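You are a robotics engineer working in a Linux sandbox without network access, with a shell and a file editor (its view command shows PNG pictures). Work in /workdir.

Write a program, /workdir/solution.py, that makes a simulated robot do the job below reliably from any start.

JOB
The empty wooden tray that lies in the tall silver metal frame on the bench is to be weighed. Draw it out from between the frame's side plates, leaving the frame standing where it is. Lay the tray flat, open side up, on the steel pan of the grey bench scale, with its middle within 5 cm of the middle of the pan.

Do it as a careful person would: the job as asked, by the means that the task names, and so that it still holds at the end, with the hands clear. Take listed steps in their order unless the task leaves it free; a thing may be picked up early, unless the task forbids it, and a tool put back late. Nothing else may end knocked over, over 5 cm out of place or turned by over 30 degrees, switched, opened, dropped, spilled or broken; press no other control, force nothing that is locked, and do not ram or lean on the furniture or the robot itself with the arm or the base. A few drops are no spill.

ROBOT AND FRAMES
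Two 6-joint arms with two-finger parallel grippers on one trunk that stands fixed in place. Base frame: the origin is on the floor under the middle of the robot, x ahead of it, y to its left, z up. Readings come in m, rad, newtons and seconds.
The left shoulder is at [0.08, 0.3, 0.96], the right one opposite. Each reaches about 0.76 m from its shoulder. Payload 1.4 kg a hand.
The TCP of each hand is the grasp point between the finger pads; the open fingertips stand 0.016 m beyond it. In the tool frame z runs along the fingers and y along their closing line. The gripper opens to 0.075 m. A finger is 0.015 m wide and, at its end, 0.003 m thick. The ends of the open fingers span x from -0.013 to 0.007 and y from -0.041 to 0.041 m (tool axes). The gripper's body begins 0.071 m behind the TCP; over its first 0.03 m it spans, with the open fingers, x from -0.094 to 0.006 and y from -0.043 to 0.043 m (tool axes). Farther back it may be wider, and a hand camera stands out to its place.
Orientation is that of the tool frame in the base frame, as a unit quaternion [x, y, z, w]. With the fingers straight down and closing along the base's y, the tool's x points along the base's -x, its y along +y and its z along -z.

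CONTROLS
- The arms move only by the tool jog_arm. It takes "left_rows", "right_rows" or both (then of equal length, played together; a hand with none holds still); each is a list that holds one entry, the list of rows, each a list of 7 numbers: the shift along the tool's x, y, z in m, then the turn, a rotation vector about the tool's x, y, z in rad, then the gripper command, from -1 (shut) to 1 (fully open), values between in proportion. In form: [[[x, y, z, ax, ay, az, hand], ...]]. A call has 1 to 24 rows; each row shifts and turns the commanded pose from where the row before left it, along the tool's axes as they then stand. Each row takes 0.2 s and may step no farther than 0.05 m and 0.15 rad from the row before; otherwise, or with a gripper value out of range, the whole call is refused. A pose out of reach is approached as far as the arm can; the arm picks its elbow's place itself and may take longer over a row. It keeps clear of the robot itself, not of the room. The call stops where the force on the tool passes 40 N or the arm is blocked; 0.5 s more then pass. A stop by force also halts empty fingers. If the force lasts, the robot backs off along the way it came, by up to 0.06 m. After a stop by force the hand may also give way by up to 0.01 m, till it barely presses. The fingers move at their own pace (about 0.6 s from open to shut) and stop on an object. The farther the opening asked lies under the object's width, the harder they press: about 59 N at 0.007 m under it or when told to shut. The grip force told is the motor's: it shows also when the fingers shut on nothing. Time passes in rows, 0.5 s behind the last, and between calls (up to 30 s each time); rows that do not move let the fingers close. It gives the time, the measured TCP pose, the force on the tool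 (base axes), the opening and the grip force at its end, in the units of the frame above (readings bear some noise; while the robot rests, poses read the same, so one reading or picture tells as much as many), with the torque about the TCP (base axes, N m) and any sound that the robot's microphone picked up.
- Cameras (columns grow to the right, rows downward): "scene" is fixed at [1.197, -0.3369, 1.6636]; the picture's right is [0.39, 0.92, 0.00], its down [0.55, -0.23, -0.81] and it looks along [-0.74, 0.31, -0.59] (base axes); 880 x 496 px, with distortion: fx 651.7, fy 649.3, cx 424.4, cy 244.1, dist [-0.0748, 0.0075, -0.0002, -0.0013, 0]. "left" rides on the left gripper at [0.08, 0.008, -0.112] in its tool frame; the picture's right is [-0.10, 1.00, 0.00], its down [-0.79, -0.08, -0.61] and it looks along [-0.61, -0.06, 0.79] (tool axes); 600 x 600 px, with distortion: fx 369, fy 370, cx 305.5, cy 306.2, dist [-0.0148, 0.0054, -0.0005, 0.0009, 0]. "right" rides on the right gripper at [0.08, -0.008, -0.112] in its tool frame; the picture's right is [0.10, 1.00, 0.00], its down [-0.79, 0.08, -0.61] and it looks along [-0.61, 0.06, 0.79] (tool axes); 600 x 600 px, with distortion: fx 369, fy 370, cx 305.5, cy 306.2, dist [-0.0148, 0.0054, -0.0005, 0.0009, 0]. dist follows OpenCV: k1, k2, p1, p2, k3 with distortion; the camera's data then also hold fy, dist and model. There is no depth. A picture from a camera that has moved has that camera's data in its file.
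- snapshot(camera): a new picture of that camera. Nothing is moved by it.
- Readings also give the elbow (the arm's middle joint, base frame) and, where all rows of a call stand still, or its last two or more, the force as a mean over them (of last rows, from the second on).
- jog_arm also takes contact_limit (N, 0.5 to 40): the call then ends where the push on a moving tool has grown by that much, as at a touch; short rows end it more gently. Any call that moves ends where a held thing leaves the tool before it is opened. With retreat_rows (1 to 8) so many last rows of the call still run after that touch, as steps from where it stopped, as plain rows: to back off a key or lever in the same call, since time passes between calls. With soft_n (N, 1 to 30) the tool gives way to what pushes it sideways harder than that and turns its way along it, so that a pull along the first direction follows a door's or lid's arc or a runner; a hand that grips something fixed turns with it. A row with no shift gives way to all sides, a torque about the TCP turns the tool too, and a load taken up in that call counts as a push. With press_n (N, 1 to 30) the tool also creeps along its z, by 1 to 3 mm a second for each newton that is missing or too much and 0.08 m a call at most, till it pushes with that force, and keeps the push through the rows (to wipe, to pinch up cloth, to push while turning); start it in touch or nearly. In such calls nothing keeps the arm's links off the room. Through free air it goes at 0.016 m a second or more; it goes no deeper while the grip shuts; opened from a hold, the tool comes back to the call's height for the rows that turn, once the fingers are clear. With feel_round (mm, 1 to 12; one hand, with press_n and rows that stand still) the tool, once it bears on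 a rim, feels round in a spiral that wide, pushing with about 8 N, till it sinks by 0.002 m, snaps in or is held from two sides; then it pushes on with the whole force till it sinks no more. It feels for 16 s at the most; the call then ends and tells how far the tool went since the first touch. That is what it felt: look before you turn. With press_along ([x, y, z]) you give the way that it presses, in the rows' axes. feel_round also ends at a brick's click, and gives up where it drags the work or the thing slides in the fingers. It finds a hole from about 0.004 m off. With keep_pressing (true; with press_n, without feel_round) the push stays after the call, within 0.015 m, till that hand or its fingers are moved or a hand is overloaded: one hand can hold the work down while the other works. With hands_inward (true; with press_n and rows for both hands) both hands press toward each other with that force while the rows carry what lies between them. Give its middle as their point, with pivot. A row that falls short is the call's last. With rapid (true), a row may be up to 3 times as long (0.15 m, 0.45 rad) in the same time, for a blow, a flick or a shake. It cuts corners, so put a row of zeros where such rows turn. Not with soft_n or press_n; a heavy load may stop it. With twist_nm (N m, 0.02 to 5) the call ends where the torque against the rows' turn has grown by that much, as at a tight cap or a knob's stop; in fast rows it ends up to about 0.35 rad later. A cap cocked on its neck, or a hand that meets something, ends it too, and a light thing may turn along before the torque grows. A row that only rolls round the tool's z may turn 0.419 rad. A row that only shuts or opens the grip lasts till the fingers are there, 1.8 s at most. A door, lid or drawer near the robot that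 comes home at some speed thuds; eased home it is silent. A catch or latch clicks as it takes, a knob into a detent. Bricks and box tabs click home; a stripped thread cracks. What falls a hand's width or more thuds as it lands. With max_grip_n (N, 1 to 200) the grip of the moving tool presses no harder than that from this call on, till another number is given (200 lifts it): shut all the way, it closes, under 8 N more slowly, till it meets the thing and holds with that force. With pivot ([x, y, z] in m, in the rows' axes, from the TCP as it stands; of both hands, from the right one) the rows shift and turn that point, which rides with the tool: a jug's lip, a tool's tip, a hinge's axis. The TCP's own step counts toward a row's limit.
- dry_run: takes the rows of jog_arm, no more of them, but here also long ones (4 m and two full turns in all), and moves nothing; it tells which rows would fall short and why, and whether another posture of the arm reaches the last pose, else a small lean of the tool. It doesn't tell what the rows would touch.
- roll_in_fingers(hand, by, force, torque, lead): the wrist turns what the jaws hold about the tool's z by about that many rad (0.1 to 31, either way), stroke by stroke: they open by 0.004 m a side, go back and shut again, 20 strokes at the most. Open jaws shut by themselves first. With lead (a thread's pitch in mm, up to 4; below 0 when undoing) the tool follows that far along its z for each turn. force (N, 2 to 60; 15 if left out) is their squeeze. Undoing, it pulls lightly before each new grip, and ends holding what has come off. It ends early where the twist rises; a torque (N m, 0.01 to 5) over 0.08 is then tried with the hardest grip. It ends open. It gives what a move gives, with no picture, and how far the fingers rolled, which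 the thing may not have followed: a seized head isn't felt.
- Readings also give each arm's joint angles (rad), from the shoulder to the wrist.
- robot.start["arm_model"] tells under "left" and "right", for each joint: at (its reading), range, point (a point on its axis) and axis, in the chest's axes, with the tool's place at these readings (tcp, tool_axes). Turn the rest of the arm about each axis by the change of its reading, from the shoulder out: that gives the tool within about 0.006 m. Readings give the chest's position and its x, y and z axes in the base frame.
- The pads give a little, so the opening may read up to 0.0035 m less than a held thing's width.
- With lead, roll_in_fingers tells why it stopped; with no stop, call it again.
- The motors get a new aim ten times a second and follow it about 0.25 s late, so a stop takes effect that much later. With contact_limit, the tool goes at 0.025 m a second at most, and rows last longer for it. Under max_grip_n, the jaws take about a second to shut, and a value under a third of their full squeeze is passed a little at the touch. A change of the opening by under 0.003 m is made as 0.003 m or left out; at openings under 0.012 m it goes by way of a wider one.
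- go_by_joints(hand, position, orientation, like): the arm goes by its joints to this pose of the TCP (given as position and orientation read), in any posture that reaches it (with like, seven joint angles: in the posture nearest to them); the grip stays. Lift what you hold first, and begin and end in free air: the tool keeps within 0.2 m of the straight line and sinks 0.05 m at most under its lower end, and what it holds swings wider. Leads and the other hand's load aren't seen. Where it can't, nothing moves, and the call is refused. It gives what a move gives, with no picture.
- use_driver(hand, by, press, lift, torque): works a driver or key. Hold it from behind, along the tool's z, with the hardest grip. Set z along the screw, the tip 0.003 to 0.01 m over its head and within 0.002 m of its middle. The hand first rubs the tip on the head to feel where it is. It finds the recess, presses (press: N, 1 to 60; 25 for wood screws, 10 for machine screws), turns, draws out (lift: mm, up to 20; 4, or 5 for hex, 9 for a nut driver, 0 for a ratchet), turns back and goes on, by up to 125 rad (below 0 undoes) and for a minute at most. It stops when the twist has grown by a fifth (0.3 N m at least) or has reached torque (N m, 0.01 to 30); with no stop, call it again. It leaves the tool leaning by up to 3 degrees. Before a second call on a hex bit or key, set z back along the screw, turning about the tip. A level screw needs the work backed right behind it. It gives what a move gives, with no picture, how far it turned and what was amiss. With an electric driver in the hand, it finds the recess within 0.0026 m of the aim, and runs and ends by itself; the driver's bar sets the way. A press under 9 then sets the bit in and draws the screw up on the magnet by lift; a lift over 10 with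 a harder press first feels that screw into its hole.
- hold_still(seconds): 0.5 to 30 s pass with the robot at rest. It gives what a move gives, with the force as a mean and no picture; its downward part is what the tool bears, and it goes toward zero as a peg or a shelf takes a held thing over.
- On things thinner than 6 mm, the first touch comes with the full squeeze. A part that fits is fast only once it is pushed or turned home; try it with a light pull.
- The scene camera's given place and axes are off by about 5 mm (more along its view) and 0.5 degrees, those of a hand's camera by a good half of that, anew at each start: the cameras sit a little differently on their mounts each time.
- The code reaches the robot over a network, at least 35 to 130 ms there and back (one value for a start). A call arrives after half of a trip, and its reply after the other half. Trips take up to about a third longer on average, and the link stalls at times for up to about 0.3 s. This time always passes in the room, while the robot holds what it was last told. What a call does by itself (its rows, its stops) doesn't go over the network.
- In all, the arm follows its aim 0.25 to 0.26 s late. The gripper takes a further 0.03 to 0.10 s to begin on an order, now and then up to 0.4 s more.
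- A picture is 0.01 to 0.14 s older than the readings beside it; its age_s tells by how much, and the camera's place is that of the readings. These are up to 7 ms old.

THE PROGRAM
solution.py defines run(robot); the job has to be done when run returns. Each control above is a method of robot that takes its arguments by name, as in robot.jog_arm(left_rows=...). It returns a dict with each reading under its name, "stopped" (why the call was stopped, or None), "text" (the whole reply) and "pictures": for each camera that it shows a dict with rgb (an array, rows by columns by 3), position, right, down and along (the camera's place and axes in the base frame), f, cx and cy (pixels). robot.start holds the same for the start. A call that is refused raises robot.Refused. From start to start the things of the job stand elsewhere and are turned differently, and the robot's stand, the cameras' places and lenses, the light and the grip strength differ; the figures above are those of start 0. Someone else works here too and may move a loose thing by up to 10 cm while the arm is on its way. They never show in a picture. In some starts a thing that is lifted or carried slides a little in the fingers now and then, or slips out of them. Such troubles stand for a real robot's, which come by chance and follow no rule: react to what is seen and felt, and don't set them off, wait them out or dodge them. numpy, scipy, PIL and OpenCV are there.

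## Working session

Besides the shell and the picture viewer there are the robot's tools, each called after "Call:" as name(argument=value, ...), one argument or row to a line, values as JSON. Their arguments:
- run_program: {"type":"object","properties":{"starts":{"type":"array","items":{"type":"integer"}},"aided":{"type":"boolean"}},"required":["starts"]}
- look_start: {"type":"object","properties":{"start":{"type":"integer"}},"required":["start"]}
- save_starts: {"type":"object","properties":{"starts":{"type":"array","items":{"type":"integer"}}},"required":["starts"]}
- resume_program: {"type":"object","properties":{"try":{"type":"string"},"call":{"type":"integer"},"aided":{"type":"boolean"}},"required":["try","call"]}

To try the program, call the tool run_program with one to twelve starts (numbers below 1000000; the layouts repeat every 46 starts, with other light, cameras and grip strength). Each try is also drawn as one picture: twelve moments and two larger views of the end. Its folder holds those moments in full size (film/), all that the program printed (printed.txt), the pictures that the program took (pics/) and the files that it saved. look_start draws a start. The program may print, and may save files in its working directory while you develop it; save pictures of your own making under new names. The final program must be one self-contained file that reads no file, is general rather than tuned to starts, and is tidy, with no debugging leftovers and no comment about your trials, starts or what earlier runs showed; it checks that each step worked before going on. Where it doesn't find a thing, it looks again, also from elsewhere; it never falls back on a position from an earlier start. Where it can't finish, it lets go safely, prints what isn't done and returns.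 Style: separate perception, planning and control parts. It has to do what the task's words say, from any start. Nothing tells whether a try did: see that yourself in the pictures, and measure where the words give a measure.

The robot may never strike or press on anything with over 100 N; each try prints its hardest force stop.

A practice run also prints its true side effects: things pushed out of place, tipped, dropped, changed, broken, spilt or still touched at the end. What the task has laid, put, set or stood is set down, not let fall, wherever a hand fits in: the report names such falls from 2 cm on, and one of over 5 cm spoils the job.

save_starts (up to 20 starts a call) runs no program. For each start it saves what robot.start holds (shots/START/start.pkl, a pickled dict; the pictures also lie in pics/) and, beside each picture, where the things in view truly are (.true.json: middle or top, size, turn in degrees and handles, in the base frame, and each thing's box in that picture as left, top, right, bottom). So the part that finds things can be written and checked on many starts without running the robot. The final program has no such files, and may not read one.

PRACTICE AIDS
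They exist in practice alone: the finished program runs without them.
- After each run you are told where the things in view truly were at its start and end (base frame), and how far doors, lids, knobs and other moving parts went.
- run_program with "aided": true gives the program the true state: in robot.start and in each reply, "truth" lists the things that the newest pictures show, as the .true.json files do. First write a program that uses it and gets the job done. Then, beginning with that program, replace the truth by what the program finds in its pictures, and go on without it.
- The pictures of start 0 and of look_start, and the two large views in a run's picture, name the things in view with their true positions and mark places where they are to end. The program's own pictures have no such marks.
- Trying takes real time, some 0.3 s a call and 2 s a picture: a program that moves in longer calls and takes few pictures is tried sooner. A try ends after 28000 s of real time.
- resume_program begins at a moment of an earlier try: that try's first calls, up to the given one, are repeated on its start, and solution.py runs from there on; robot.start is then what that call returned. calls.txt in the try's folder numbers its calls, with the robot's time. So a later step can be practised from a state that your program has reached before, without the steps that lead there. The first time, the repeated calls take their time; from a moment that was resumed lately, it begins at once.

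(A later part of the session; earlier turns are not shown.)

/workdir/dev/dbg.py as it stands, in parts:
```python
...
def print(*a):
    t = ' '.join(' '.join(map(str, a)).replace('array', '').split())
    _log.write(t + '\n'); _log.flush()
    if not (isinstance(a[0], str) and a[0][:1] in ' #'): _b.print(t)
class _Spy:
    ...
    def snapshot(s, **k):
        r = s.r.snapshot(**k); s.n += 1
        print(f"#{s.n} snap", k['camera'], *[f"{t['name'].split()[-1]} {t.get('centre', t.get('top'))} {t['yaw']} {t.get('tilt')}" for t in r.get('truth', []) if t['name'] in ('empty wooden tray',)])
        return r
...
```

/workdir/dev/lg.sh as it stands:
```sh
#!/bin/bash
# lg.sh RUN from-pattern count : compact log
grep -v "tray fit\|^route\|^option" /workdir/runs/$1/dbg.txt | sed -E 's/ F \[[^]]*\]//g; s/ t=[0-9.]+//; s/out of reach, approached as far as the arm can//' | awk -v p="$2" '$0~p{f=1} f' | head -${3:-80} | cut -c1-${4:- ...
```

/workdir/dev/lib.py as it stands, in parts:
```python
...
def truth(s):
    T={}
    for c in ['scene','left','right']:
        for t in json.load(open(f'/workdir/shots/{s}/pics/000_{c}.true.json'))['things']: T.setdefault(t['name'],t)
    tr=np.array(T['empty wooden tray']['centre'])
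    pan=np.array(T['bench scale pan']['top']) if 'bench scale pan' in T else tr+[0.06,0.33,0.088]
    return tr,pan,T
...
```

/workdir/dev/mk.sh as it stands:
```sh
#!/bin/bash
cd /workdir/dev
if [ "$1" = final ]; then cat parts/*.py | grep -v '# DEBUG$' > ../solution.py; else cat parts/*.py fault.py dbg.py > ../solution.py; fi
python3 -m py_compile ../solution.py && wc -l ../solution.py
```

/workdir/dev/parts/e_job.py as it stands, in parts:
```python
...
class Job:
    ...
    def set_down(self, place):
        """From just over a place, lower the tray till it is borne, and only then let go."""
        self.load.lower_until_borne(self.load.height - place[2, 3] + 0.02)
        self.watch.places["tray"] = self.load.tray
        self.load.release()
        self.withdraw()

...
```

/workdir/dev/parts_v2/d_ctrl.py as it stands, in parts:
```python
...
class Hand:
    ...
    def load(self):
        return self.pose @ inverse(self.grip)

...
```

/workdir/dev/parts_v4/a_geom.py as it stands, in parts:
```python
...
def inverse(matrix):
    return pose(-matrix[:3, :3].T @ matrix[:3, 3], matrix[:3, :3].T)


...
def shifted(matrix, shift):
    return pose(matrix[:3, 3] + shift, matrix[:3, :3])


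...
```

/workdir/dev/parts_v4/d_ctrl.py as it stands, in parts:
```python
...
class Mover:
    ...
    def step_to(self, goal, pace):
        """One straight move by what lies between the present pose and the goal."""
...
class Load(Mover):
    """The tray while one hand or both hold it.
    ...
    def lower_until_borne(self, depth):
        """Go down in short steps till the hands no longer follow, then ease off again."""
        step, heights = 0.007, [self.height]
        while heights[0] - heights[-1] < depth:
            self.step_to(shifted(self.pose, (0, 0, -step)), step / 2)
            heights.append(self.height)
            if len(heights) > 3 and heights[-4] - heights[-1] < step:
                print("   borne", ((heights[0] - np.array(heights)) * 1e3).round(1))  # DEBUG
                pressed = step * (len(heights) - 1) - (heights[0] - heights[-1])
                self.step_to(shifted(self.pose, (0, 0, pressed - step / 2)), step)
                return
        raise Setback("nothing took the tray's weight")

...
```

```bash
cd /workdir/dev; ./lg.sh 031_start24 '^landing' 62 150; echo; grep '^slid\|^landing\|^borne' ../runs/031_start2/dbg.txt ../runs/031_start4/dbg.txt -h
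```

```text
landing [0.664 0.109 0.998] 0.15 0.02
#69 l6 [ 0.252 -0.093 1.02 -1.411 0.829] o 0.0056 55 r6 [ 0.292 -0.204 1.024 0.184 0.846] o 0.0036 54
load [ 0.385 -0.118 1.01 ] [-0.6 2.3 7.4] aim [ 0.383 -0.118 1.009]
#70 snap scene
sight 0.97 155 [ 0.382 -0.116 1. ] [2.5 1.9 1.9] [ -2.9 1.9 -10.3]
scale moved by [-0.7 -2.6 0.4]
#71 l6 [ 0.283 -0.034 1.066 -1.159 0.829] o 0.0056 55 r6 [ 0.348 -0.133 1.071 0.429 0.859] o 0.0036 55
load [ 0.42 -0.029 1.058] [-1. 1.3 20.3] aim [ 0.423 -0.026 1.06 ]
#72 snap scene
sight 0.81 92 [ 0.414 -0.023 1.05 ] [0.4 2.2 2.3] [-6.4 6.2 -8.5]
scale moved by [ 5.1 1.1 -2. ]
#73 l7 [ 0.376 0.048 1.047 -1.199 0.81 ] o 0.0056 55 r7 [ 0.439 -0.053 1.055 0.393 0.91 ] o 0.0036 55
load [0.513 0.051 1.046] [-1. -1.4 19.3] aim [0.518 0.047 1.042]
#74 snap scene
sight 0.76 88 [0.511 0.056 1.039] [4.2 2.2 1.7] [-2.8 5.9 -7. ]
scale moved by [ 5.3 2.9 -2.1]
#75 l8 [ 0.51 0.126 1.053 -1.381 0.778] o 0.0056 55 r8 [0.558 0.016 1.053 0.214 0.902] o 0.0036 55
load [0.646 0.108 1.047] [ 1.9 -0.1 10.3] aim [0.644 0.106 1.038]
#76 snap scene
sight 0.99 144 [0.645 0.108 1.041] [0.6 0.4 1.1] [-1.1 0.2 -5.3]
scale moved by [ 4.4 2.6 -1.7]
#77 r4 [0.557 0.016 1.053 0.215 0.902] o 0.0336 0
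#78 r5 [0.556 0.016 1.088 0.214 0.921] o 0.0336 0 ["right hand : row 4 (row 4: the arm can't take that pose from this posture; short by 0.008 m and 0.
#79 r2 [0.555 0.015 1.085 0.213 0.909] o 0.0336 0 ["right hand : row 1 (row 1: the arm can't take that pose from this posture; short by 0.004 m and 0.
landing [0.722 0.148 0.998] 0.85 0.017
#80 l2 [ 0.524 0.116 1.025 -1.233 0.815] o 0.0056 55
load [0.661 0.118 1.014] [ 0.3 2.3 18.9] aim [0.659 0.115 1.033]
#81 l2 [ 0.538 0.117 1.047 -1.196 0.841] o 0.0056 55
load [0.676 0.123 1.043] [-0.7 -0.4 21.1] aim [0.681 0.127 1.031]
#82 l4 [ 0.555 0.112 1.038 -0.954 0.817] o 0.0056 55
load [0.689 0.15 1.028] [ 0.2 2.1 34.9] aim [0.687 0.148 1.045]
#83 snap scene
sight 0.96 121 [0.687 0.151 1.024] [0.8 1.2 0.1] [-2.5 1. -4.2]
scale moved by [ 1.4 1. -0.5]
#84 l4 [ 0.573 0.081 1.053 -0.704 0.838] o 0.0056 55
load [0.697 0.15 1.05 ] [ 0.3 -0.8 49.3] aim [0.703 0.144 1.038]
#85 snap scene
sight 0.99 137 [0.693 0.15 1.041] [ 2.2 2.9 -0.1] [-4.1 0. -8.3]
scale moved by [ 4. 2.4 -1.5]
#86 l2 [ 0.579 0.076 1.048 -0.716 0.846] o 0.0056 55
#87 l4 [ 0.6 0.072 1.022 -0.715 0.839] o 0.0056 55
#88 l2 [ 0.601 0.072 1.019 -0.715 0.845] o 0.0056 55
#89 l2 [ 0.605 0.071 1.012 -0.716 0.855] o 0.0056 55
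#90 l2 [ 0.609 0.07 1.008 -0.719 0.872] o 0.0056 55
#91 l3 [ 0.609 0.07 1.008 -0.719 0.884] o 0.0056 55
#92 l3 [ 0.609 0.07 1.008 -0.72 0.896] o 0.0056 55
borne [ 0. 2.8 9.8 14.3 14.2 14.2]
#93 l3 [ 0.604 0.071 1.01 -0.724 0.864] o 0.0056 55
#94 l4 [ 0.606 0.071 1.011 -0.725 0.874] o 0.0336 0
#95 l5 [ 0.606 0.072 1.066 -0.722 0.904] o 0.0336 0
#96 l2 [ 0.605 0.074 1.06 -0.723 0.88 ] o 0.0336 0
#97 l5 [ 0.563 0.188 1.072 -0.578 1.165] o 0.0336 0
#98 l5 [ 0.467 0.287 1.074 -0.129 1.073] o 0.0336 0
#99 l5 [0.382 0.41 1.056 0.359 0.905] o 0.0336 0
#100 l6 [0.244 0.518 1.068 0.88 0.437] o 0.0336 0
#101 r2 [0.553 0.004 1.08 0.259 1.066] o 0.0336 0
#102 r6 [ 0.495 -0.143 1.069 -0.312 0.943] o 0.0336 0
#103 r13 [ 0.295 -0.458 1.042 -0.379 0.541] o 0.0336 0
#104 r5 [ 0.248 -0.521 1.07 -0.853 0.438] o 0.0336 0
#105 snap scene
tray from pan [-0.009 -0.018 0.013]
Done: the tray lies on the pan.

landing [0.483 0.253 0.998] 0.0 0.017
slid [0. 0. 0.009] [ 2.8 -2.4 0.1]
landing [0.524 0.251 0.998] -0.17 0.032
landing [0.569 0.304 0.998] 0.0 0.001
slid [0. 0. 0.007] [ 5.4 0. -0. ]
landing [0.569 0.304 0.998] 0.0 0.028
borne [ 0. 5.8 11.6 15.5 19.3 24. 28.4 31.8 35.8 40.4 44.5 47.6 52.6 55.8 56.2 56.9]
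landing [0.441 0.287 0.998] 0.01 0.015
slid [0. 0. 0.008] [-3.7 1.5 0.1]
landing [0.409 0.263 0.998] 0.01 0.013
landing [0.57 0.382 0.998] 0.01 0.019
slid [0. 0. 0.011] [-1.8 3.9 0.1]
landing [0.57 0.382 0.998] 0.01 0.04
borne [ 0. 6.5 12.5 17.2 20.7 24.8 28.6 33.7 39.6 42.1 42.6 43.2]
```

```bash
cd /workdir/dev; ./lg.sh 031_start2 '^landing .0.569' 44 150; grep -B14 -A16 '^Setback' ../runs/031_start24/dbg.txt | grep -v 'tray fit\|^route' | sed -E 's/ F \[[^]]*\]//g; s/ t=[0-9.]+//' | cut -c1-200
```

```text
landing [0.569 0.304 0.998] 0.0 0.001
#67 l4 [ 0.435 0.396 1.029 -0.388 0.76 ] o 0.0035 58
load [0.504 0.291 1.023] [ 2.9 -2.3 -20.9] aim [0.5 0.289 1.012]
#68 l2 [ 0.458 0.41 1.057 -0.349 0.775] o 0.0035 58
load [0.531 0.308 1.054] [ 2.3 -2.9 -18.7] aim [0.53 0.31 1.041]
#69 snap scene
sight 0.81 165 [0.532 0.319 1.044] [ 3.3 1.5 -0. ] [ 1. 11.9 -10.2]
slid [0. 0. 0.007] [ 5.4 0. -0. ]
#70 l1 [ 0.457 0.41 1.065 -0.35 0.775] o 0.0035 59
landing [0.569 0.304 0.998] 0.0 0.028
#71 l1 [ 0.463 0.404 1.058 -0.3 0.761] o 0.0035 58
load [0.541 0.318 1.043] [ 5.1 0.2 -16.1] aim [0.541 0.316 1.038]
#72 l1 [ 0.464 0.393 1.058 -0.225 0.766] o 0.0035 58
load [0.548 0.313 1.043] [ 5.2 0.1 -11.8] aim [0.549 0.313 1.04 ]
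#73 l2 [ 0.46 0.373 1.06 -0.117 0.781] o 0.0035 58
load [0.552 0.303 1.046] [ 5.2 -0.3 -5.6] aim [0.552 0.305 1.041]
#74 l2 [ 0.452 0.356 1.058 -0.022 0.777] o 0.0035 58
load [0.55 0.295 1.043] [ 5.9 0.5 -0. ] aim [0.552 0.295 1.038]
#75 snap scene
sight 0.86 157 [0.553 0.294 1.047] [-0.5 0.2 0.4] [ 3.1 -1.1 3.9]
scale moved by [ 0.5 -0.1 2.2]
#76 l1 [ 0.452 0.356 1.058 -0.022 0.778] o 0.0035 58
#77 l3 [ 0.471 0.362 1.044 -0.014 0.796] o 0.0035 58
#78 l2 [ 0.472 0.363 1.038 -0.014 0.798] o 0.0035 58
#79 l2 [ 0.474 0.363 1.032 -0.014 0.803] o 0.0035 58
#80 l2 [ 0.476 0.362 1.028 -0.012 0.818] o 0.0035 58
#81 l2 [ 0.479 0.363 1.024 -0.013 0.831] o 0.0035 58
#82 l2 [ 0.482 0.362 1.02 -0.013 0.844] o 0.0035 58
#83 l2 [ 0.484 0.363 1.015 -0.009 0.858] o 0.0035 58
#84 l3 [ 0.486 0.362 1.012 -0.011 0.871] o 0.0035 58
#85 l2 [ 0.487 0.362 1.008 -0.01 0.882] o 0.0035 58
#86 l2 [ 0.489 0.361 1.003 -0.007 0.895] o 0.0035 58
#87 l2 [ 0.49 0.362 0.999 -0.01 0.906] o 0.0035 58
#88 l3 [ 0.491 0.362 0.996 -0.006 0.913] o 0.0035 58
#89 l3 [0.49 0.362 0.991 0.002 0.917] o 0.0037 58
#90 l3 [0.491 0.362 0.988 0.001 0.928] o 0.004 58
#91 l3 [0.492 0.362 0.987 0.001 0.941] o 0.004 58
#92 l3 [ 0.494 0.361 0.987 -0.003 0.961] o 0.004 58
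borne [ 0. 5.8 11.6 15.5 19.3 24. 28.4 31.8 35.8 40.4 44.5 47.6 52.6 55.8 56.2 56.9]
#93 l7 [ 0.49 0.358 1.003 -0.01 0.903] o 0.0035 58
#94 l4 [ 0.488 0.36 1. -0.012 0.888] o 0.0335 0
#95 l5 [ 0.484 0.359 1.034 -0.011 0.853] o 0.0335 0
#96 l2 [ 0.482 0.36 1.046 -0.01 0.883] o 0.0335 0
#97 l3 [0.42 0.4 1.074 0.223 0.864] o 0.0335 0
sight 0.79 78 [ 0.553 -0.185 0.899] [-0. 0.2 -0.5] [-2. -1.3 0.6]
#43 l4 [ 0.426 -0.143 0.905 -1.56 0.825] o 0.0056 55
#44 l3 [ 0.401 -0.144 0.904 -1.563 0.831] o 0.0056 55 r3 [ 0.424 -0.256 0.907 0.021 0.884] o 0.0036 55
#45 snap scene
frame moved by [ 0.2 0.9 -0.1]
#46 l4 [ 0.363 -0.144 0.905 -1.565 0.828] o 0.0056 55 r4 [ 0.385 -0.256 0.908 0.015 0.88 ] o 0.0036 54
#47 snap scene
frame moved by [ 0.2 0.9 -0.1]
#48 l4 [ 0.329 -0.144 0.902 -1.565 0.82 ] o 0.0056 55 r4 [ 0.35 -0.256 0.904 0.016 0.875] o 0.0036 55
#49 snap scene
frame moved by [ 0.2 0.9 -0.1]
#50 l1 [ 0.328 -0.144 0.903 -1.564 0.819] o 0.0056 55 r1 [ 0.349 -0.256 0.905 0.017 0.875] o 0.0036 56
#51 l1 [ 0.328 -0.141 0.904 -1.549 0.819] o 0.0056 55 r1 [ 0.351 -0.254 0.906 0.033 0.875] o 0.0036 55
#52 l4 [ 0.322 -0.13 0.917 -1.53 0.764] o 0.0056 55 r4 [ 0.359 -0.249 0.949 0.045 0.923] o 0.0 42 stopped in row 4 (right hand): the held thing left the tool; the commanded pose is now the measured on
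Setback: the right hand slipped off the tray.
#53 r4 [ 0.359 -0.249 0.949 0.044 0.923] o 0.034 0
#54 snap scene
sight 0.98 147 [ 0.45 -0.17 0.894] [1.4 1.9 0.6] [ -1.3 -2.8 -10.7]
#55 r1 [ 0.346 -0.253 0.969 0.011 0.86 ] o 0.034 0
#56 r2 [ 0.318 -0.249 0.995 0.025 0.84 ] o 0.034 0
#57 r1 [ 0.314 -0.25 0.996 0.028 0.83 ] o 0.034 0
#58 r2 [ 0.282 -0.249 1. 0.044 0.88 ] o 0.034 0
#59 snap right
sight 0.85 219 [ 0.451 -0.17 0.903] [-0.2 1.6 0.7] [-0.1 -3.3 -1.2]
#60 snap right
sight 0.82 225 [ 0.45 -0.169 0.902] [0.1 0.7 0.6] [-1. -2.9 -2.7]
#61 r4 [ 0.334 -0.247 0.946 0.06 0.836] o 0.034 0
#62 r1 [ 0.338 -0.25 0.944 0.067 0.835] o 0.034 0
#63 snap right
sight 0.96 226 [ 0.451 -0.166 0.904] [ 0.2 -0.1 0.1] [-0.4 0.7 0.3]
```

```bash
cd /workdir/dev; python3 - <<'E'
def rep(f,a,b):
    s=open(f).read(); assert s.count(a)==1,(f,a); open(f,'w').write(s.replace(a,b))
rep('parts/d_ctrl.py','''        """Go down in short steps till the hands no longer follow, then ease off again."""
        step, heights = 0.007, [self.height]
        while heights[0] - heights[-1] < depth:
            self.step_to(shifted(self.pose, (0, 0, -step)), step / 2)
            heights.append(self.height)
''','''        """Go down in short steps till the hands no longer follow, then ease off to where the tray came to lie."""
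        step, command, poses, heights = 0.007, self.pose, [self.pose], [self.height]
        while heights[0] - heights[-1] < depth:
            goal = shifted(poses[-1], (0, 0, -step))
            self.step_to(goal, step / 2)
            command = command @ inverse(poses[-1]) @ goal
            poses.append(self.pose)
            heights.append(self.height)
''')
rep('parts/d_ctrl.py','''                pressed = step * (len(heights) - 1) - (heights[0] - heights[-1])
                self.step_to(shifted(self.pose, (0, 0, pressed - step / 2)), step)
''','''                self.step_to(poses[-1] @ inverse(command) @ shifted(poses[-3], (0, 0, -step / 2)), step)
''')
rep('parts/e_job.py',"self.load.height - place[2, 3] + 0.02)","self.load.height - place[2, 3] + 0.03)")
E
cat >> dbg.py <<'E'
_lub = Load.lower_until_borne
def _lub2(self, depth):
    R = self.drive.robot; aided = 'truth' in R.start
    if aided: R.snapshot(camera='scene')
    _lub(self, depth)
    if aided: R.snapshot(camera='scene')
Load.lower_until_borne = _lub2
E
./mk.sh
```

```text
1687 ../solution.py
```

Call:
run_program(
  starts=[2,10,69],
  aided=true,
)

```text
start 2: the program ran to its end; ended at 459 s after 160 calls; force stops 0; side effects: empty tray tipped; empty tray was dropped, not set down; picture: runs/032_start2/film.png
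truly, at the start (base frame, m): empty wooden tray middle [0.518, -0.03, 0.897], turned -90.0 degrees; bench scale pan top [0.574, 0.3, 0.98], turned -90.0 degrees; bench scale tare button middle [0.382, 0.24, 0.932], slid to -0.0 (shut 0.0, open 0.002); brass cartridge middle [0.58, -0.31, 0.893], turned 3.0 degrees; bench scale middle [0.551, 0.3, 1.054], turned -90.0 degrees; right bench drawer middle [0.549, -0.2, 0.752], slid to 0.0 (shut 0.0, open 0.36); brass cartridge middle [0.602, -0.31, 0.893], turned 3.0 degrees; brass cartridge middle [0.623, -0.31, 0.893], turned 3.0 degrees; brass cartridge middle [0.645, -0.31, 0.893], turned 3.0 degrees; brass cartridge middle [0.602, -0.51, 0.893], turned 3.0 degrees; brass cartridge middle [0.58, -0.51, 0.893], turned 3.0 degrees; brass cartridge middle [0.666, -0.31, 0.893], turned 3.0 degrees; part-filled wooden tray middle [0.688, -0.31, 0.893], turned -90.0 degrees; brass cartridge middle [0.645, -0.51, 0.893], turned 3.0 degrees; brass cartridge middle [0.623, -0.51, 0.893], turned 3.0 degrees; brass cartridge middle [0.71, -0.31, 0.893], turned 3.0 degrees
truly, at the end (base frame, m): bench scale pan top [0.574, 0.3, 0.98], turned -90.0 degrees; bench scale tare button middle [0.382, 0.24, 0.932], slid to -0.0 (shut 0.0, open 0.002); brass cartridge middle [0.58, -0.51, 0.893], turned 3.0 degrees; brass cartridge middle [0.602, -0.51, 0.893], turned 3.0 degrees; brass cartridge middle [0.623, -0.51, 0.893], turned 3.0 degrees; brass cartridge middle [0.58, -0.31, 0.893], turned 3.0 degrees; bench scale middle [0.551, 0.3, 1.054], turned -90.0 degrees; brass cartridge middle [0.645, -0.51, 0.893], turned 3.0 degrees
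truly, parts that move: bench scale tare button slides from 0 (shut) to 2 (open) mm: -0 at the start, -0 to -0 on the way, -0 at the end; right bench drawer slides from 0 (shut) to 360 (open) mm: 0 at the start, 0 to 0 on the way, 0 at the end
Setback: the tray slipped out of the fingers.
Setback: no camera shows the tray.
Setback: no camera shows the tray.
Setback: no camera shows the tray.
Setback: no camera shows the tray.
Not done: the tray is not known to lie on the pan (no camera shows the tray).

start 10: the program ran to its end; ended at 183 s after 93 calls; force stops 0; side effects: none; picture: runs/032_start10/film.png
truly, at the start (base frame, m): empty wooden tray middle [0.46, -0.08, 0.897], turned -90.0 degrees; bench scale pan top [0.516, 0.25, 0.979], turned -90.0 degrees; right bench drawer middle [0.499, -0.25, 0.752], slid to 0.0 (shut 0.0, open 0.36); bench scale tare button middle [0.324, 0.19, 0.931], slid to -0.0 (shut 0.0, open 0.002); bench scale middle [0.493, 0.25, 1.054], turned -90.0 degrees; metal frame middle [0.46, -0.08, 1.045], turned -90.0 degrees; brass cartridge middle [0.587, -0.56, 0.893], turned 3.0 degrees; brass cartridge middle [0.63, -0.56, 0.893], turned 3.0 degrees; full wooden tray middle [0.63, -0.56, 0.893], turned -90.0 degrees; left bench drawer middle [0.499, 0.65, 0.752], slid to 0.0 (shut 0.0, open 0.36); brass cartridge middle [0.673, -0.56, 0.893], turned 3.0 degrees; brass cartridge middle [0.652, -0.56, 0.893], turned 3.0 degrees
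truly, at the end (base frame, m): empty wooden tray middle [0.516, 0.245, 0.993], turned -69.0 degrees; bench scale pan top [0.516, 0.25, 0.979], turned -90.0 degrees; brass cartridge middle [0.522, -0.56, 0.893], turned 3.0 degrees; brass cartridge middle [0.544, -0.56, 0.893], turned 3.0 degrees; bench scale tare button middle [0.324, 0.19, 0.931], slid to -0.0 (shut 0.0, open 0.002); brass cartridge middle [0.522, -0.36, 0.893], turned 3.0 degrees; brass cartridge middle [0.565, -0.56, 0.893], turned 3.0 degrees; brass cartridge middle [0.587, -0.56, 0.893], turned 3.0 degrees; brass cartridge middle [0.544, -0.36, 0.893], turned 3.0 degrees; bench scale middle [0.493, 0.25, 1.054], turned -90.0 degrees; brass cartridge middle [0.565, -0.36, 0.893], turned 3.0 degrees; brass cartridge middle [0.608, -0.56, 0.893], turned 3.0 degrees; brass cartridge middle [0.63, -0.56, 0.893], turned 3.0 degrees; brass cartridge middle [0.587, -0.36, 0.893], turned 3.0 degrees; left bench drawer middle [0.499, 0.65, 0.752], slid to 0.0 (shut 0.0, open 0.36); full wooden tray middle [0.63, -0.56, 0.893], turned -90.0 degrees
truly, parts that move: right bench drawer slides from 0 (shut) to 360 (open) mm: 0 at the start, 0 to 0 on the way, 0 at the end; bench scale tare button slides from 0 (shut) to 2 (open) mm: -0 at the start, -0 to -0 on the way, -0 at the end; left bench drawer slides from 0 (shut) to 360 (open) mm: 0 at the start, 0 to 0 on the way, 0 at the end
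Done: the tray lies on the pan.

start 69: the program ran to its end; ended at 240 s after 120 calls; force stops 0; side effects: empty tray was dropped, not set down; picture: runs/032_start69/film.png
truly, at the start (base frame, m): empty wooden tray middle [0.68, -0.276, 0.897], turned -90.0 degrees; bench scale pan top [0.74, 0.054, 0.985], turned -90.0 degrees; left bench drawer middle [0.549, 0.4, 0.752], slid to 0.0 (shut 0.0, open 0.36); right bench drawer middle [0.549, -0.5, 0.752], slid to 0.0 (shut 0.0, open 0.36); bench scale tare button middle [0.546, -0.006, 0.944], slid to -0.0 (shut 0.0, open 0.002); metal frame middle [0.68, -0.276, 1.045], turned -90.0 degrees
truly, at the end (base frame, m): empty wooden tray middle [0.728, 0.046, 0.998], turned -50.0 degrees; bench scale pan top [0.74, 0.054, 0.985], turned -90.0 degrees; right bench drawer middle [0.549, -0.5, 0.752], slid to 0.0 (shut 0.0, open 0.36)
truly, parts that move: left bench drawer slides from 0 (shut) to 360 (open) mm: 0 at the start, 0 to 0 on the way, 0 at the end; right bench drawer slides from 0 (shut) to 360 (open) mm: 0 at the start, 0 to 0 on the way, 0 at the end; bench scale tare button slides from 0 (shut) to 2 (open) mm: -0 at the start, -0 to -0 on the way, -0 at the end
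Done: the tray lies on the pan.
```

```bash
cd /workdir/runs; for r in 032_start2 032_start10 032_start69; do echo == $r; grep -v 'tray fit\|^route' $r/dbg.txt | sed -E 's/ F \[[^]]*\]//g; s/ t=[0-9.]+//' > /tmp/l.txt; grep 'snap scene\|^slid\|^sight' /tmp/l.txt | tail -14 | cut -c1-110;  grep -B2 -A5 '^borne' /tmp/l.txt | cut -c1-130; done
```

```text
== 032_start2
#26 snap scene tray [0.496, -0.028, 0.898] -90.0 0
#28 snap scene tray [0.449, -0.028, 0.898] -90.0 0
#30 snap scene tray [0.408, -0.028, 0.898] -90.0 0
sight 0.96 162 [ 0.406 -0.016 0.912] [ 0.9 -2.3 2.2] [-3.6 4.6 11.4]
sight 0.95 118 [ 0.412 -0.02 0.903] [ 0.6 0.4 -0.2] [2.5 1.1 2.4]
sight 0.95 113 [ 0.41 -0.02 0.9 ] [-1.1 -0.1 0. ] [0.2 0.3 0.1]
#44 snap scene tray [0.382, -0.026, 0.897] -89.0 0
#46 snap scene tray [0.345, -0.027, 0.898] -89.0 0
#48 snap scene tray [0.31, -0.023, 0.896] -88.0 1
#66 snap scene tray [0.303, -0.033, 0.013] -89.0 180
#85 snap scene
#104 snap scene
#123 snap scene
#142 snap scene
== 032_start10
#46 snap scene tray [0.285, -0.084, 0.898] -90.0 0
#48 snap scene tray [0.251, -0.096, 0.895] -93.0 1
#55 snap scene tray [0.222, 0.032, 1.065] -53.0 1
sight 0.88 179 [0.215 0.04 1.065] [1. 1.9 0.3] [-1.7 -4.4 -3.7]
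#57 snap scene tray [0.29, 0.124, 1.038] -63.0 1
sight 0.98 164 [0.284 0.131 1.041] [-1.6 1.3 1.8] [-7.5 0.3 -7.7]
#59 snap scene tray [0.463, 0.242, 1.025] -67.0 3
sight 0.94 173 [0.456 0.244 1.033] [0. 2.6 6.3] [-17.4 1.8 -9.5]
slid [0. 0. 0.007] [-1.8 2. 0. ]
#65 snap scene tray [0.483, 0.232, 1.037] -69.0 4
sight 0.91 158 [0.476 0.234 1.044] [0. 0.9 0.7] [ 1.2 -0.6 -0.4]
#68 snap scene tray [0.501, 0.239, 1.021] -69.0 3
#79 snap scene tray [0.516, 0.245, 0.993] -69.0 2
#93 snap scene tray [0.516, 0.245, 0.993] -69.0 2
#76 l2 [ 0.385 0.234 1.013 -1.204 0.69 ] o 0.0056 57 r2 [0.444 0.145 1.014 0.357 0.922] o 0.0034 57
#77 l3 [ 0.385 0.234 1.012 -1.205 0.697] o 0.0056 57 r3 [0.444 0.145 1.013 0.357 0.934] o 0.0034 57
borne [ 0. 8.4 15.6 20.9 26.8 31.4 35.8 38.3 38.7 39.1]
#78 l4 [ 0.388 0.235 1.013 -1.203 0.696] o 0.0056 57 r4 [0.449 0.145 1.015 0.355 0.93 ] o 0.0037 57
#79 snap scene tray [0.516, 0.245, 0.993] -69.0 2
#80 l4 [ 0.388 0.228 1.014 -1.221 0.717] o 0.0335 0 r4 [0.45 0.153 1.019 0.363 0.954] o 0.0335 0
#81 l5 [ 0.387 0.23 1.056 -1.231 0.721] o 0.0335 0
#82 l1 [ 0.387 0.231 1.059 -1.224 0.72 ] o 0.0335 0
== 032_start69
sight 0.37 49 [ 0.575 -0.019 1.074] [ 2.8 -11.4 2.7] [-1.3 8.9 21.8]
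#86 snap scene tray [0.578, 0.005, 1.136] -78.0 30
sight 0.97 176 [ 0.567 -0. 1.13 ] [-4.7 -7.7 4.5] [3. 7.1 4.5]
slid [0. 0. 0.048] [-27.9 -7.2 -1.8]
#90 snap scene tray [0.633, 0.024, 1.117] -65.0 28
sight 0.92 150 [0.622 0.019 1.111] [0. 1.8 0.5] [-1.7 1. -3.3]
#93 snap scene tray [0.691, 0.043, 1.083] -52.0 27
sight 0.81 110 [0.68 0.037 1.081] [-0.3 5.1 -1.1] [-5.1 -1.2 -7.2]
slid [0. 0. 0.039] [-27.4 -3.3 -0.8]
#99 snap scene tray [0.695, 0.051, 1.084] -52.0 30
sight 0.89 127 [0.685 0.047 1.078] [ 0. -1.5 1.1] [1. 1.6 0.6]
#102 snap scene tray [0.714, 0.047, 1.063] -52.0 30
#108 snap scene tray [0.717, 0.051, 1.047] -52.0 30
#120 snap scene tray [0.728, 0.046, 0.998] -50.0 0
#105 l3 [ 0.599 0.004 1.022 -0.837 1.487] o 0.0057 60 r3 [ 0.675 -0.062 1.101 0.584 1.211] o 0.0036 60
#106 l3 [ 0.599 0.004 1.022 -0.831 1.49 ] o 0.0057 60 r3 [ 0.675 -0.062 1.101 0.576 1.227] o 0.0036 60
borne [ 0. 9.9 15.9 15.9 16. ]
#107 l2 [ 0.599 0.005 1.022 -0.836 1.485] o 0.0057 60 r2 [ 0.676 -0.061 1.101 0.592 1.206] o 0.0036 60
#108 snap scene tray [0.717, 0.051, 1.047] -52.0 30
#109 l4 [ 0.6 0.006 1.022 -0.83 1.487] o 0.0336 0 r4 [ 0.686 -0.081 1.11 0.533 1.238] o 0.0336 0
#110 l5 [ 0.602 0.015 1.048 -0.823 1.454] o 0.0336 0
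#111 l3 [ 0.6 0.012 1.066 -0.82 1.482] o 0.0336 0
```

```bash
cd /workdir/runs; grep -v 'tray fit\|^route' 032_start2/dbg.txt | sed -E 's/ t=[0-9.]+//' | awk '/^plan/{print} /^#38 /{f=1} f' | head -32 | cut -c1-250
```

```text
plan [('left', ([-0.102, 0.07 , 0.01 , -0. , 0.855])), ('right', ([-0.122, -0.048, 0.01 , 1.571, 0.908]))]
#38 r1 [ 0.283 -0.08 0.95 1.606 0.931] F [1 0 1] o 0.0333 0
#39 snap right tray [0.407, -0.028, 0.898] -90.0 0
sight 0.95 118 [ 0.412 -0.02 0.903] [ 0.6 0.4 -0.2] [2.5 1.1 2.4]
#40 r4 [ 0.288 -0.069 0.918 1.591 0.944] F [ 0 -1 3] o 0.0333 0
#41 snap right tray [0.407, -0.027, 0.898] -90.0 0
sight 0.95 113 [ 0.41 -0.02 0.9 ] [-1.1 -0.1 0. ] [0.2 0.3 0.1]
#42 r4 [ 0.285 -0.068 0.917 1.6 0.947] F [ 0 -1 3] o 0.0057 58
#43 l4 [0.288 0.056 0.9 0.002 0.798] F [ 5 -2 -1] o 0.0035 58 r4 [ 0.258 -0.068 0.916 1.605 0.947] F [ 1 -2 2] o 0.0055 58
#44 snap scene tray [0.382, -0.026, 0.897] -89.0 0
frame moved by [0. 0.1 0. ]
#45 l4 [0.251 0.056 0.902 0.009 0.798] F [ 5 -1 -1] o 0.0035 58 r4 [ 0.22 -0.069 0.919 1.61 0.947] F [2 0 2] o 0.0055 58
#46 snap scene tray [0.345, -0.027, 0.898] -89.0 0
frame moved by [-0.3 -0.3 -0.3]
#47 l4 [0.216 0.058 0.901 0.03 0.794] F [ 3 3 -2] o 0.0035 58 r4 [ 0.186 -0.068 0.918 1.636 0.938] F [ 1 -1 0] o 0.0055 58
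#48 snap scene tray [0.31, -0.023, 0.896] -88.0 1
frame moved by [-0.2 -0.1 -0.4]
#49 l1 [0.215 0.058 0.901 0.032 0.791] F [3 0 0] o 0.0035 58 r1 [ 0.187 -0.069 0.918 1.633 0.941] F [0 0 1] o 0.0055 58
#50 l1 [0.215 0.056 0.901 0.03 0.791] F [2 5 0] o 0.0035 58 r1 [ 0.186 -0.07 0.918 1.63 0.941] F [2 1 3] o 0.0055 58
#51 l4 [0.212 0.051 0.926 0.019 0.763] F [ 1 0 -2] o 0.0 44 r4 [ 0.184 -0.075 0.942 1.617 0.916] F [-1 1 -2] o 0.0 41 stopped in row 4 (left hand): the held thing left the tool; the commanded pose is now the measured one
Setback: the tray slipped out of the fingers.
#52 l4 [0.212 0.051 0.926 0.022 0.765] F [0 0 0] o 0.034 0 ['heard: thud, thud']
#53 l5 [0.21 0.052 0.967 0.018 0.76 ] F [ 0 -3 -2] o 0.034 0
#54 l1 [0.208 0.051 0.972 0.018 0.76 ] F [ 0 1 -3] o 0.034 0
#55 r4 [ 0.184 -0.075 0.941 1.619 0.918] F [-1 0 0] o 0.034 0
#56 r5 [ 0.183 -0.078 0.983 1.618 0.909] F [ 1 1 -2] o 0.034 0
#57 r1 [ 0.184 -0.079 0.987 1.613 0.919] F [-1 2 -1] o 0.034 0
#58 l3 [0.21 0.1 1.01 0.056 0.73 ] F [ 1 -1 0] o 0.034 0
#59 l6 [0.228 0.263 1.037 0.399 0.606] F [-1 -2 2] o 0.034 0
#60 l7 [0.238 0.441 1.056 0.681 0.423] F [-1 -3 -4] o 0.034 0
#61 l3 [0.248 0.52 1.07 0.858 0.442] F [-2 -6 -6] o 0.034 0
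#62 r3 [ 0.198 -0.141 1.039 1.277 0.86 ] F [-2 4 -4] o 0.034 0
```

```bash
cd /workdir/runs; grep -v 'tray fit\|^route\|moved by' 032_start69/dbg.txt | sed -E 's/ t=[0-9.]+//; s/out of reach, approached as far as the arm can//; s/ +/ /g' | awk '/^plan|^option/{print} /^#4[4-9] /{f=1} f' | head -84 | cut -c1-205
```

```text
option 5.24 0.78 0.012 [('right', ([-0.1 , -0.07, 0.01, -0. , 0.91])), ('left', ([-0.12, 0.05, 0.01, -1.57, 0.96]))] [-0.021 -0.007 0.013] 0.36
plan [('right', ([-0.1 , -0.07 , 0.01 , -0. , 0.908])), ('left', ([-0.122, 0.045, 0.009, -1.571, 0.96 ]))]
#44 l2 [ 0.443 -0.235 0.911 -1.583 0.973] F [-5 4 1] o 0.0334 0
#45 l1 [ 0.444 -0.238 0.912 -1.585 0.98 ] F [ 3 -2 2] o 0.0334 0
#46 snap left tray [0.565, -0.275, 0.897] -90.0 0
sight 0.84 26 [ 0.554 -0.281 0.902] [ 0.1 -1. -0.2] [ 0.6 -0.8 5.4]
#47 l1 [ 0.443 -0.235 0.911 -1.589 0.965] F [-2 3 2] o 0.0334 0
#48 l1 [ 0.442 -0.236 0.911 -1.588 0.961] F [-1 1 1] o 0.0334 0
#49 snap left tray [0.565, -0.275, 0.897] -90.0 0
sight 0.83 26 [ 0.554 -0.282 0.897] [-0. -0.1 -0.2] [ 0.4 -0.9 0.6]
#50 l4 [ 0.444 -0.236 0.912 -1.592 0.968] F [0 0 1] o 0.0057 60
#51 l3 [ 0.415 -0.237 0.911 -1.602 0.971] F [ 10 -11 2] o 0.0057 60 r3 [ 0.436 -0.351 0.923 -0.04 0.972] F [ 5 -1 -2] o 0.0036 60
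#52 snap scene tray [0.538, -0.279, 0.897] -91.0 0
#53 l4 [ 0.379 -0.236 0.912 -1.606 0.968] F [ 6 -4 4] o 0.0057 60 r4 [ 0.4 -0.351 0.922 -0.047 0.973] F [ 8 -1 -2] o 0.0036 60
#54 snap scene tray [0.503, -0.279, 0.897] -91.0 0
#55 l4 [ 0.342 -0.235 0.911 -1.593 0.97 ] F [ 6 -7 1] o 0.0057 60 r4 [ 0.365 -0.349 0.921 -0.038 0.958] F [ 4 -1 -2] o 0.0036 60
#56 snap scene tray [0.466, -0.276, 0.895] -90.0 1
#57 l1 [ 0.344 -0.235 0.91 -1.59 0.973] F [ 4 -5 0] o 0.0057 60 r1 [ 0.365 -0.349 0.921 -0.037 0.963] F [ 6 -5 -2] o 0.0036 60
#58 l1 [ 0.346 -0.235 0.911 -1.588 0.977] F [ 1 -1 0] o 0.0057 60 r1 [ 0.366 -0.349 0.923 -0.036 0.972] F [ 6 -2 -2] o 0.0036 59
#59 l4 [ 0.344 -0.235 0.942 -1.592 0.977] F [-2 4 -2] o 0.0057 60 r4 [ 0.366 -0.35 0.954 -0.038 0.976] F [ 2 -2 -6] o 0.0036 60
#60 l1 [ 0.345 -0.235 0.945 -1.593 0.977] F [-2 2 -3] o 0.0057 60 r1 [ 0.366 -0.35 0.957 -0.04 0.984] F [ 2 -2 -6] o 0.0036 60
landing [0.703 0.045 0.998] 0.36 0.017
#61 l6 [ 0.257 -0.244 1.01 -1.277 0.99 ] F [ 2 -2 1] o 0.0057 60 r6 [ 0.312 -0.349 1.022 0.262 1.022] F [ 5 -2 -3] o 0.0036 60
load [ 0.377 -0.255 1.001] [ 0.9 -2.1 15.9] aim [ 0.373 -0.25 0.998]
#62 snap scene tray [0.389, -0.246, 1.004] -73.0 4
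sight 0.83 173 [ 0.378 -0.249 1.002] [-1.1 1.1 1.8] [1.6 6.1 0.6]
#63 l15 [ 0.351 0.004 1.078 -1.161 1.025] F [ 3 -6 2] o 0.0057 60 r15 [ 0.413 -0.081 1.104 0.391 1.049] F [-2 -3 -5] o 0.0036 59
load [0.467 0.017 1.079] [-4.8 -5.3 24.4] aim [0.478 0.013 1.067]
#64 snap scene tray [0.48, 0.015, 1.077] -66.0 6
sight 0.91 167 [0.47 0.01 1.072] [-0.4 3. -0.1] [ 2.5 -7.3 -6.8]
#65 l6 [ 0.439 0.014 1.069 -1.096 0.928] F [-6 1 -4] o 0.0057 60 r6 [ 0.509 -0.07 1.084 0.467 0.994] F [-7 -3 -7] o 0.0036 60
load [0.555 0.033 1.06 ] [-0.2 -1.3 27.8] aim [0.558 0.031 1.061]
#66 snap scene tray [0.566, 0.032, 1.058] -62.0 1
sight 0.95 150 [0.556 0.028 1.053] [-0.6 3.9 0.4] [ 0.5 -5.6 -6.7]
#67 l7 [ 0.564 0.044 1.04 -1.217 0.891] F [-6 1 -4] o 0.0057 60 r7 [ 0.626 -0.046 1.065 0.347 0.97 ] F [1 0 0] o 0.0036 61
load [0.683 0.05 1.033] [-4.8 -1.1 22.1] aim [0.683 0.043 1.038]
#68 snap scene tray [0.69, 0.046, 1.018] -69.0 4
sight 0.87 111 [0.681 0.044 1.018] [-0.2 10.1 -2.2] [ -1.7 -6.5 -14.7]
slid [0. 0. 0.022] [-1.5 9.3 0.1]
#69 l4 [ 0.565 0.041 1.049 -1.231 0.918] F [ 0 -1 0] o 0.0057 60 r4 [ 0.628 -0.049 1.083 0.336 0.993] F [-10 -4 -7] o 0.0036 60 ["left hand : row 1 (row 1: the arm can't take that pose from this posture; s
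landing [0.649 0.041 0.998] 0.36 0.0
#70 l6 [ 0.483 -0.004 1.096 -0.955 0.933] F [ 6 -4 6] o 0.0057 60 r6 [ 0.559 -0.08 1.068 0.597 0.859] F [14 5 2] o 0.0036 60
load [0.588 0.027 1.038] [14.8 22.1 32.3] aim [0.587 0.033 1.034]
#71 snap scene tray [0.608, 0.035, 1.081] -53.0 1
sight 0.3 29 [0.593 0.03 1.065] [ 8.1 -9.9 -0.7] [ 4.9 2.8 26.3]
#72 l6 [ 0.446 0.014 1.086 -1.162 1.242] F [ 5 -4 3] o 0.0057 59 r6 [ 0.508 -0.072 1.137 0.349 1.051] F [8 7 5] o 0.0036 60
load [0.564 0.014 1.083] [-14.9 2.3 20.3] aim [0.57 0.009 1.061]
#73 l3 [ 0.434 0.019 1.11 -1.206 1.027] F [-7 1 -6] o 0.0057 60 r3 [ 0.494 -0.074 1.138 0.341 1.02 ] F [3 5 0] o 0.0036 60
load [0.551 0.016 1.095] [-3.8 5.9 19.4] aim [0.553 0.012 1.069]
#74 snap scene tray [0.563, 0.023, 1.105] -68.0 5
sight 0.86 136 [0.552 0.019 1.1 ] [ 0.5 -5.6 2.9] [1.1 3.6 5.3]
slid [0. 0. 0.008] [-4.3 1.1 0. ]
#75 l1 [ 0.434 0.019 1.111 -1.204 1.026] F [-2 -1 -3] o 0.0057 60 r1 [ 0.494 -0.074 1.138 0.342 1.021] F [3 4 0] o 0.0036 60
landing [0.705 0.039 0.998] 0.36 0.023
#76 l2 [ 0.451 0.015 1.098 -1.216 1.028] F [-6 0 -3] o 0.0057 60 r2 [ 0.511 -0.08 1.124 0.333 1.004] F [-6 1 -6] o 0.0036 60
load [0.57 0.013 1.085] [-4.2 1.2 21.3] aim [0.575 0.018 1.079]
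#77 l2 [ 0.474 0.028 1.087 -1.229 1.032] F [-6 -1 -4] o 0.0057 60 r2 [ 0.532 -0.068 1.116 0.322 1.018] F [-11 -2 -10] o 0.0036 60
load [0.593 0.025 1.077] [-4.5 0.2 20.5] aim [0.591 0.025 1.067]
#78 l2 [ 0.503 0.031 1.073 -1.253 1.033] F [-8 -1 -4] o 0.0057 60 r2 [ 0.559 -0.066 1.102 0.297 1.019] F [-7 -1 -8] o 0.0036 60
load [0.622 0.024 1.064] [-4.6 0.2 19.2] aim [0.621 0.024 1.054]
#79 snap scene tray [0.632, 0.028, 1.069] -71.0 5
sight 0.98 149 [0.622 0.024 1.062] [-0.4 0.1 0.6] [ 0.8 -0.5 -1.7]
#80 l4 [ 0.566 0.043 1.052 -1.233 1.021] F [-11 0 -4] o 0.0057 60 r4 [ 0.629 -0.053 1.104 0.313 1.066] F [-12 -4 -8] o 0.0036 60
load [0.686 0.041 1.058] [-12.3 -3.9 22. ] aim [0.685 0.038 1.038]
#81 snap scene tray [0.695, 0.042, 1.046] -70.0 5
sight 0.7 93 [0.685 0.036 1.049] [ 0.8 7.2 -2.3] [-1.6 -5.3 -9.2]
slid [0. 0. 0.022] [-9.3 5. 0.4]
#82 l3 [ 0.563 0.041 1.063 -1.245 1.008] F [-14 0 -8] o 0.0057 60 r3 [ 0.63 -0.053 1.103 0.307 1.036] F [-7 -1 -4] o 0.0036 60 ['right hand : row 2 (row 2: the arm is stretched; short by 0.003 m and 0.0 ra
landing [0.683 0.027 0.998] 0.36 0.0
#83 l7 [ 0.467 -0.002 1.09 -1.315 1.139] F [ 9 -4 6] o 0.0057 60 r7 [ 0.504 -0.107 1.09 0.226 0.963] F [7 7 0] o 0.0038 60
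load [ 0.577 -0.028 1.052] [ 8.6 11.5 9.9] aim [ 0.572 -0.016 1.039]
#84 snap scene tray [0.596, -0.014, 1.091] -75.0 11
sight 0.37 49 [ 0.575 -0.019 1.074] [ 2.8 -11.4 2.7] [-1.3 8.9 21.8]
#85 l5 [ 0.451 0.014 1.109 -1.292 1.439] F [ 6 -6 2] o 0.0057 60 r5 [ 0.488 -0.077 1.181 0.141 1.196] F [ -6 -3 -11] o 0.0036 60
load [ 0.564 -0.007 1.126] [-21.3 -3.1 11.1] aim [ 0.568 -0.014 1.096]
#86 snap scene tray [0.578, 0.005, 1.136] -78.0 30
sight 0.97 176 [ 0.567 -0. 1.13 ] [-4.7 -7.7 4.5] [3. 7.1 4.5]
slid [0. 0. 0.048] [-27.9 -7.2 -1.8]
#87 l3 [ 0.45 0.014 1.128 -1.292 1.443] F [-1 -4 0] o 0.0057 60 r3 [ 0.487 -0.076 1.201 0.142 1.191] F [-4 -2 -9] o 0.0036 60
landing [0.705 0.039 0.998] 0.71 0.027
#88 l3 [ 0.476 0.013 1.117 -1.19 1.44 ] F [ 0 -3 0] o 0.0057 60 r3 [ 0.522 -0.075 1.191 0.244 1.198] F [2 7 1] o 0.0036 60
load [0.593 0.01 1.14 ] [-26.6 -12.7 19.5] aim [0.596 0.009 1.085]
#89 l3 [ 0.507 0.007 1.093 -1.081 1.425] F [-2 -2 -1] o 0.0057 60 r3 [ 0.565 -0.076 1.167 0.368 1.181] F [-9 1 -8] o 0.0036 60
load [0.624 0.018 1.114] [-25.3 -13.2 25.9] aim [0.625 0.018 1.07 ]
```

```bash
cd /workdir/runs; for r in 009_start1 013_start2 013_start4 019_start15 019_start10; do echo == $r; f=$r/dbg.txt; [ -f $f ] || f=$r/printed.txt; grep -m1 -B3 'left the tool\|thud' $f | sed -E 's/ t=[0-9.]+//; s/ +/ /g' | cut -c1-200; done; python3 - <<'E'
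import sys; sys.path.insert(0,'/workdir/dev')
import lib as L
o=[]
for s in range(34):
    tr,pan,T=L.truth(s); d=[t for n,t in T.items() if 'drawer' in n]
    if not d:
        for k in (46,92):
            try: d=d or [t for n,t in L.truth(s+k)[2].items() if 'drawer' in n]
            except Exception: pass
    o.append(f"{s}:{tr[0]:.2f}/{tr[0]-(d[0]['centre'][0]-0.199):.2f}" if d else f'{s}:?')
print(*o)
E
```

```text
== 009_start1
 frame moved [-0. 0.5]
#33 r rows 1 [ 0.32 -0.313 0.918 -0.024 0.923] F [-0.7, 0.5, -1.9] open 0.0034 50.6 
#34 r rows 1 [ 0.32 -0.312 0.918 -0.021 0.925] F [-2.6, -1.4, -2.8] open 0.0034 49.9 
#35 r rows 4 [ 0.329 -0.312 0.962 -0.024 0.979] F [0.6, 0.3, 0.1] open 0.0 39.2 stopped in row 4 (right hand): the held thing left the tool; the commanded pose is now the measured one 
== 013_start2
#29 snap scene tray [0.399, -0.029, 0.898] -90.0 0
frame moved [-0.4 -0.6]
#30 l5 [ 0.261 0.051 0.901 -0.01 0.798] F [ 2 -3 0] o 0.0035 58
#31 l5 [ 0.215 0.047 0.899 -0.009 0.781] F [ 1 0 -1] o 0.0 44 stopped in row 5 (left hand): the held thing left the tool; the commanded pose is now the measured one ['heard: thud']
== 013_start4
frame moved [0.1 1. ]
#33 l1 [ 0.212 0.006 0.899 -0.007 0.791] F [ 1 -3 -2] o 0.0036 53
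#34 l1 [ 0.213 0.006 0.9 -0.006 0.793] F [ 0 -5 -3] o 0.0036 53
#35 l4 [ 0.217 0.008 0.932 -0.005 0.825] F [0 0 0] o 0.0 41 stopped in row 4 (left hand): the held thing left the tool; the commanded pose is now the measured one ['heard: thud']
== 019_start15
frame moved [ 0.2 -0.2]
#51 l1 [ 0.415 -0.123 0.917 0.041 0.869] F [-1 1 0] o 0.0035 54 r1 [ 0.311 -0.255 0.912 0.04 0.962] F [ 1 0 -3] o 0.0038 54
#52 l1 [ 0.416 -0.121 0.92 0.049 0.877] F [ 2 -6 1] o 0.0035 55 r1 [ 0.313 -0.255 0.914 0.045 0.971] F [ 2 3 -1] o 0.0038 54
#53 l4 [ 0.413 -0.104 0.938 0.052 0.867] F [-1 0 -1] o 0.0035 54 r4 [ 0.321 -0.249 0.958 0.066 1.034] F [0 0 0] o 0.0 37 stopped in row 4 (right hand): the held thing left the tool; the commanded pose
== 019_start10
0:? 1:0.63/0.33 2:0.52/0.17 3:0.48/0.18 4:0.52/0.17 5:0.58/0.33 6:0.50/0.20 7:0.61/0.36 8:0.56/0.26 9:0.68/0.38 10:0.46/0.16 11:0.48/0.23 12:0.59/0.24 13:0.52/0.22 14:0.50/0.20 15:0.60/0.21 16:0.63/0.33 17:0.49/0.20 18:0.55/0.30 19:0.49/0.19 20:0.54/0.19 21:0.50/0.20 22:0.52/0.22 23:0.68/0.33 24:0.67/0.37 25:0.51/0.16 26:0.46/0.21 27:0.63/0.33 28:0.62/0.37 29:0.50/0.20 30:0.47/0.22 31:0.54/0.29 32:0.66/0.21 33:0.51/0.16
```

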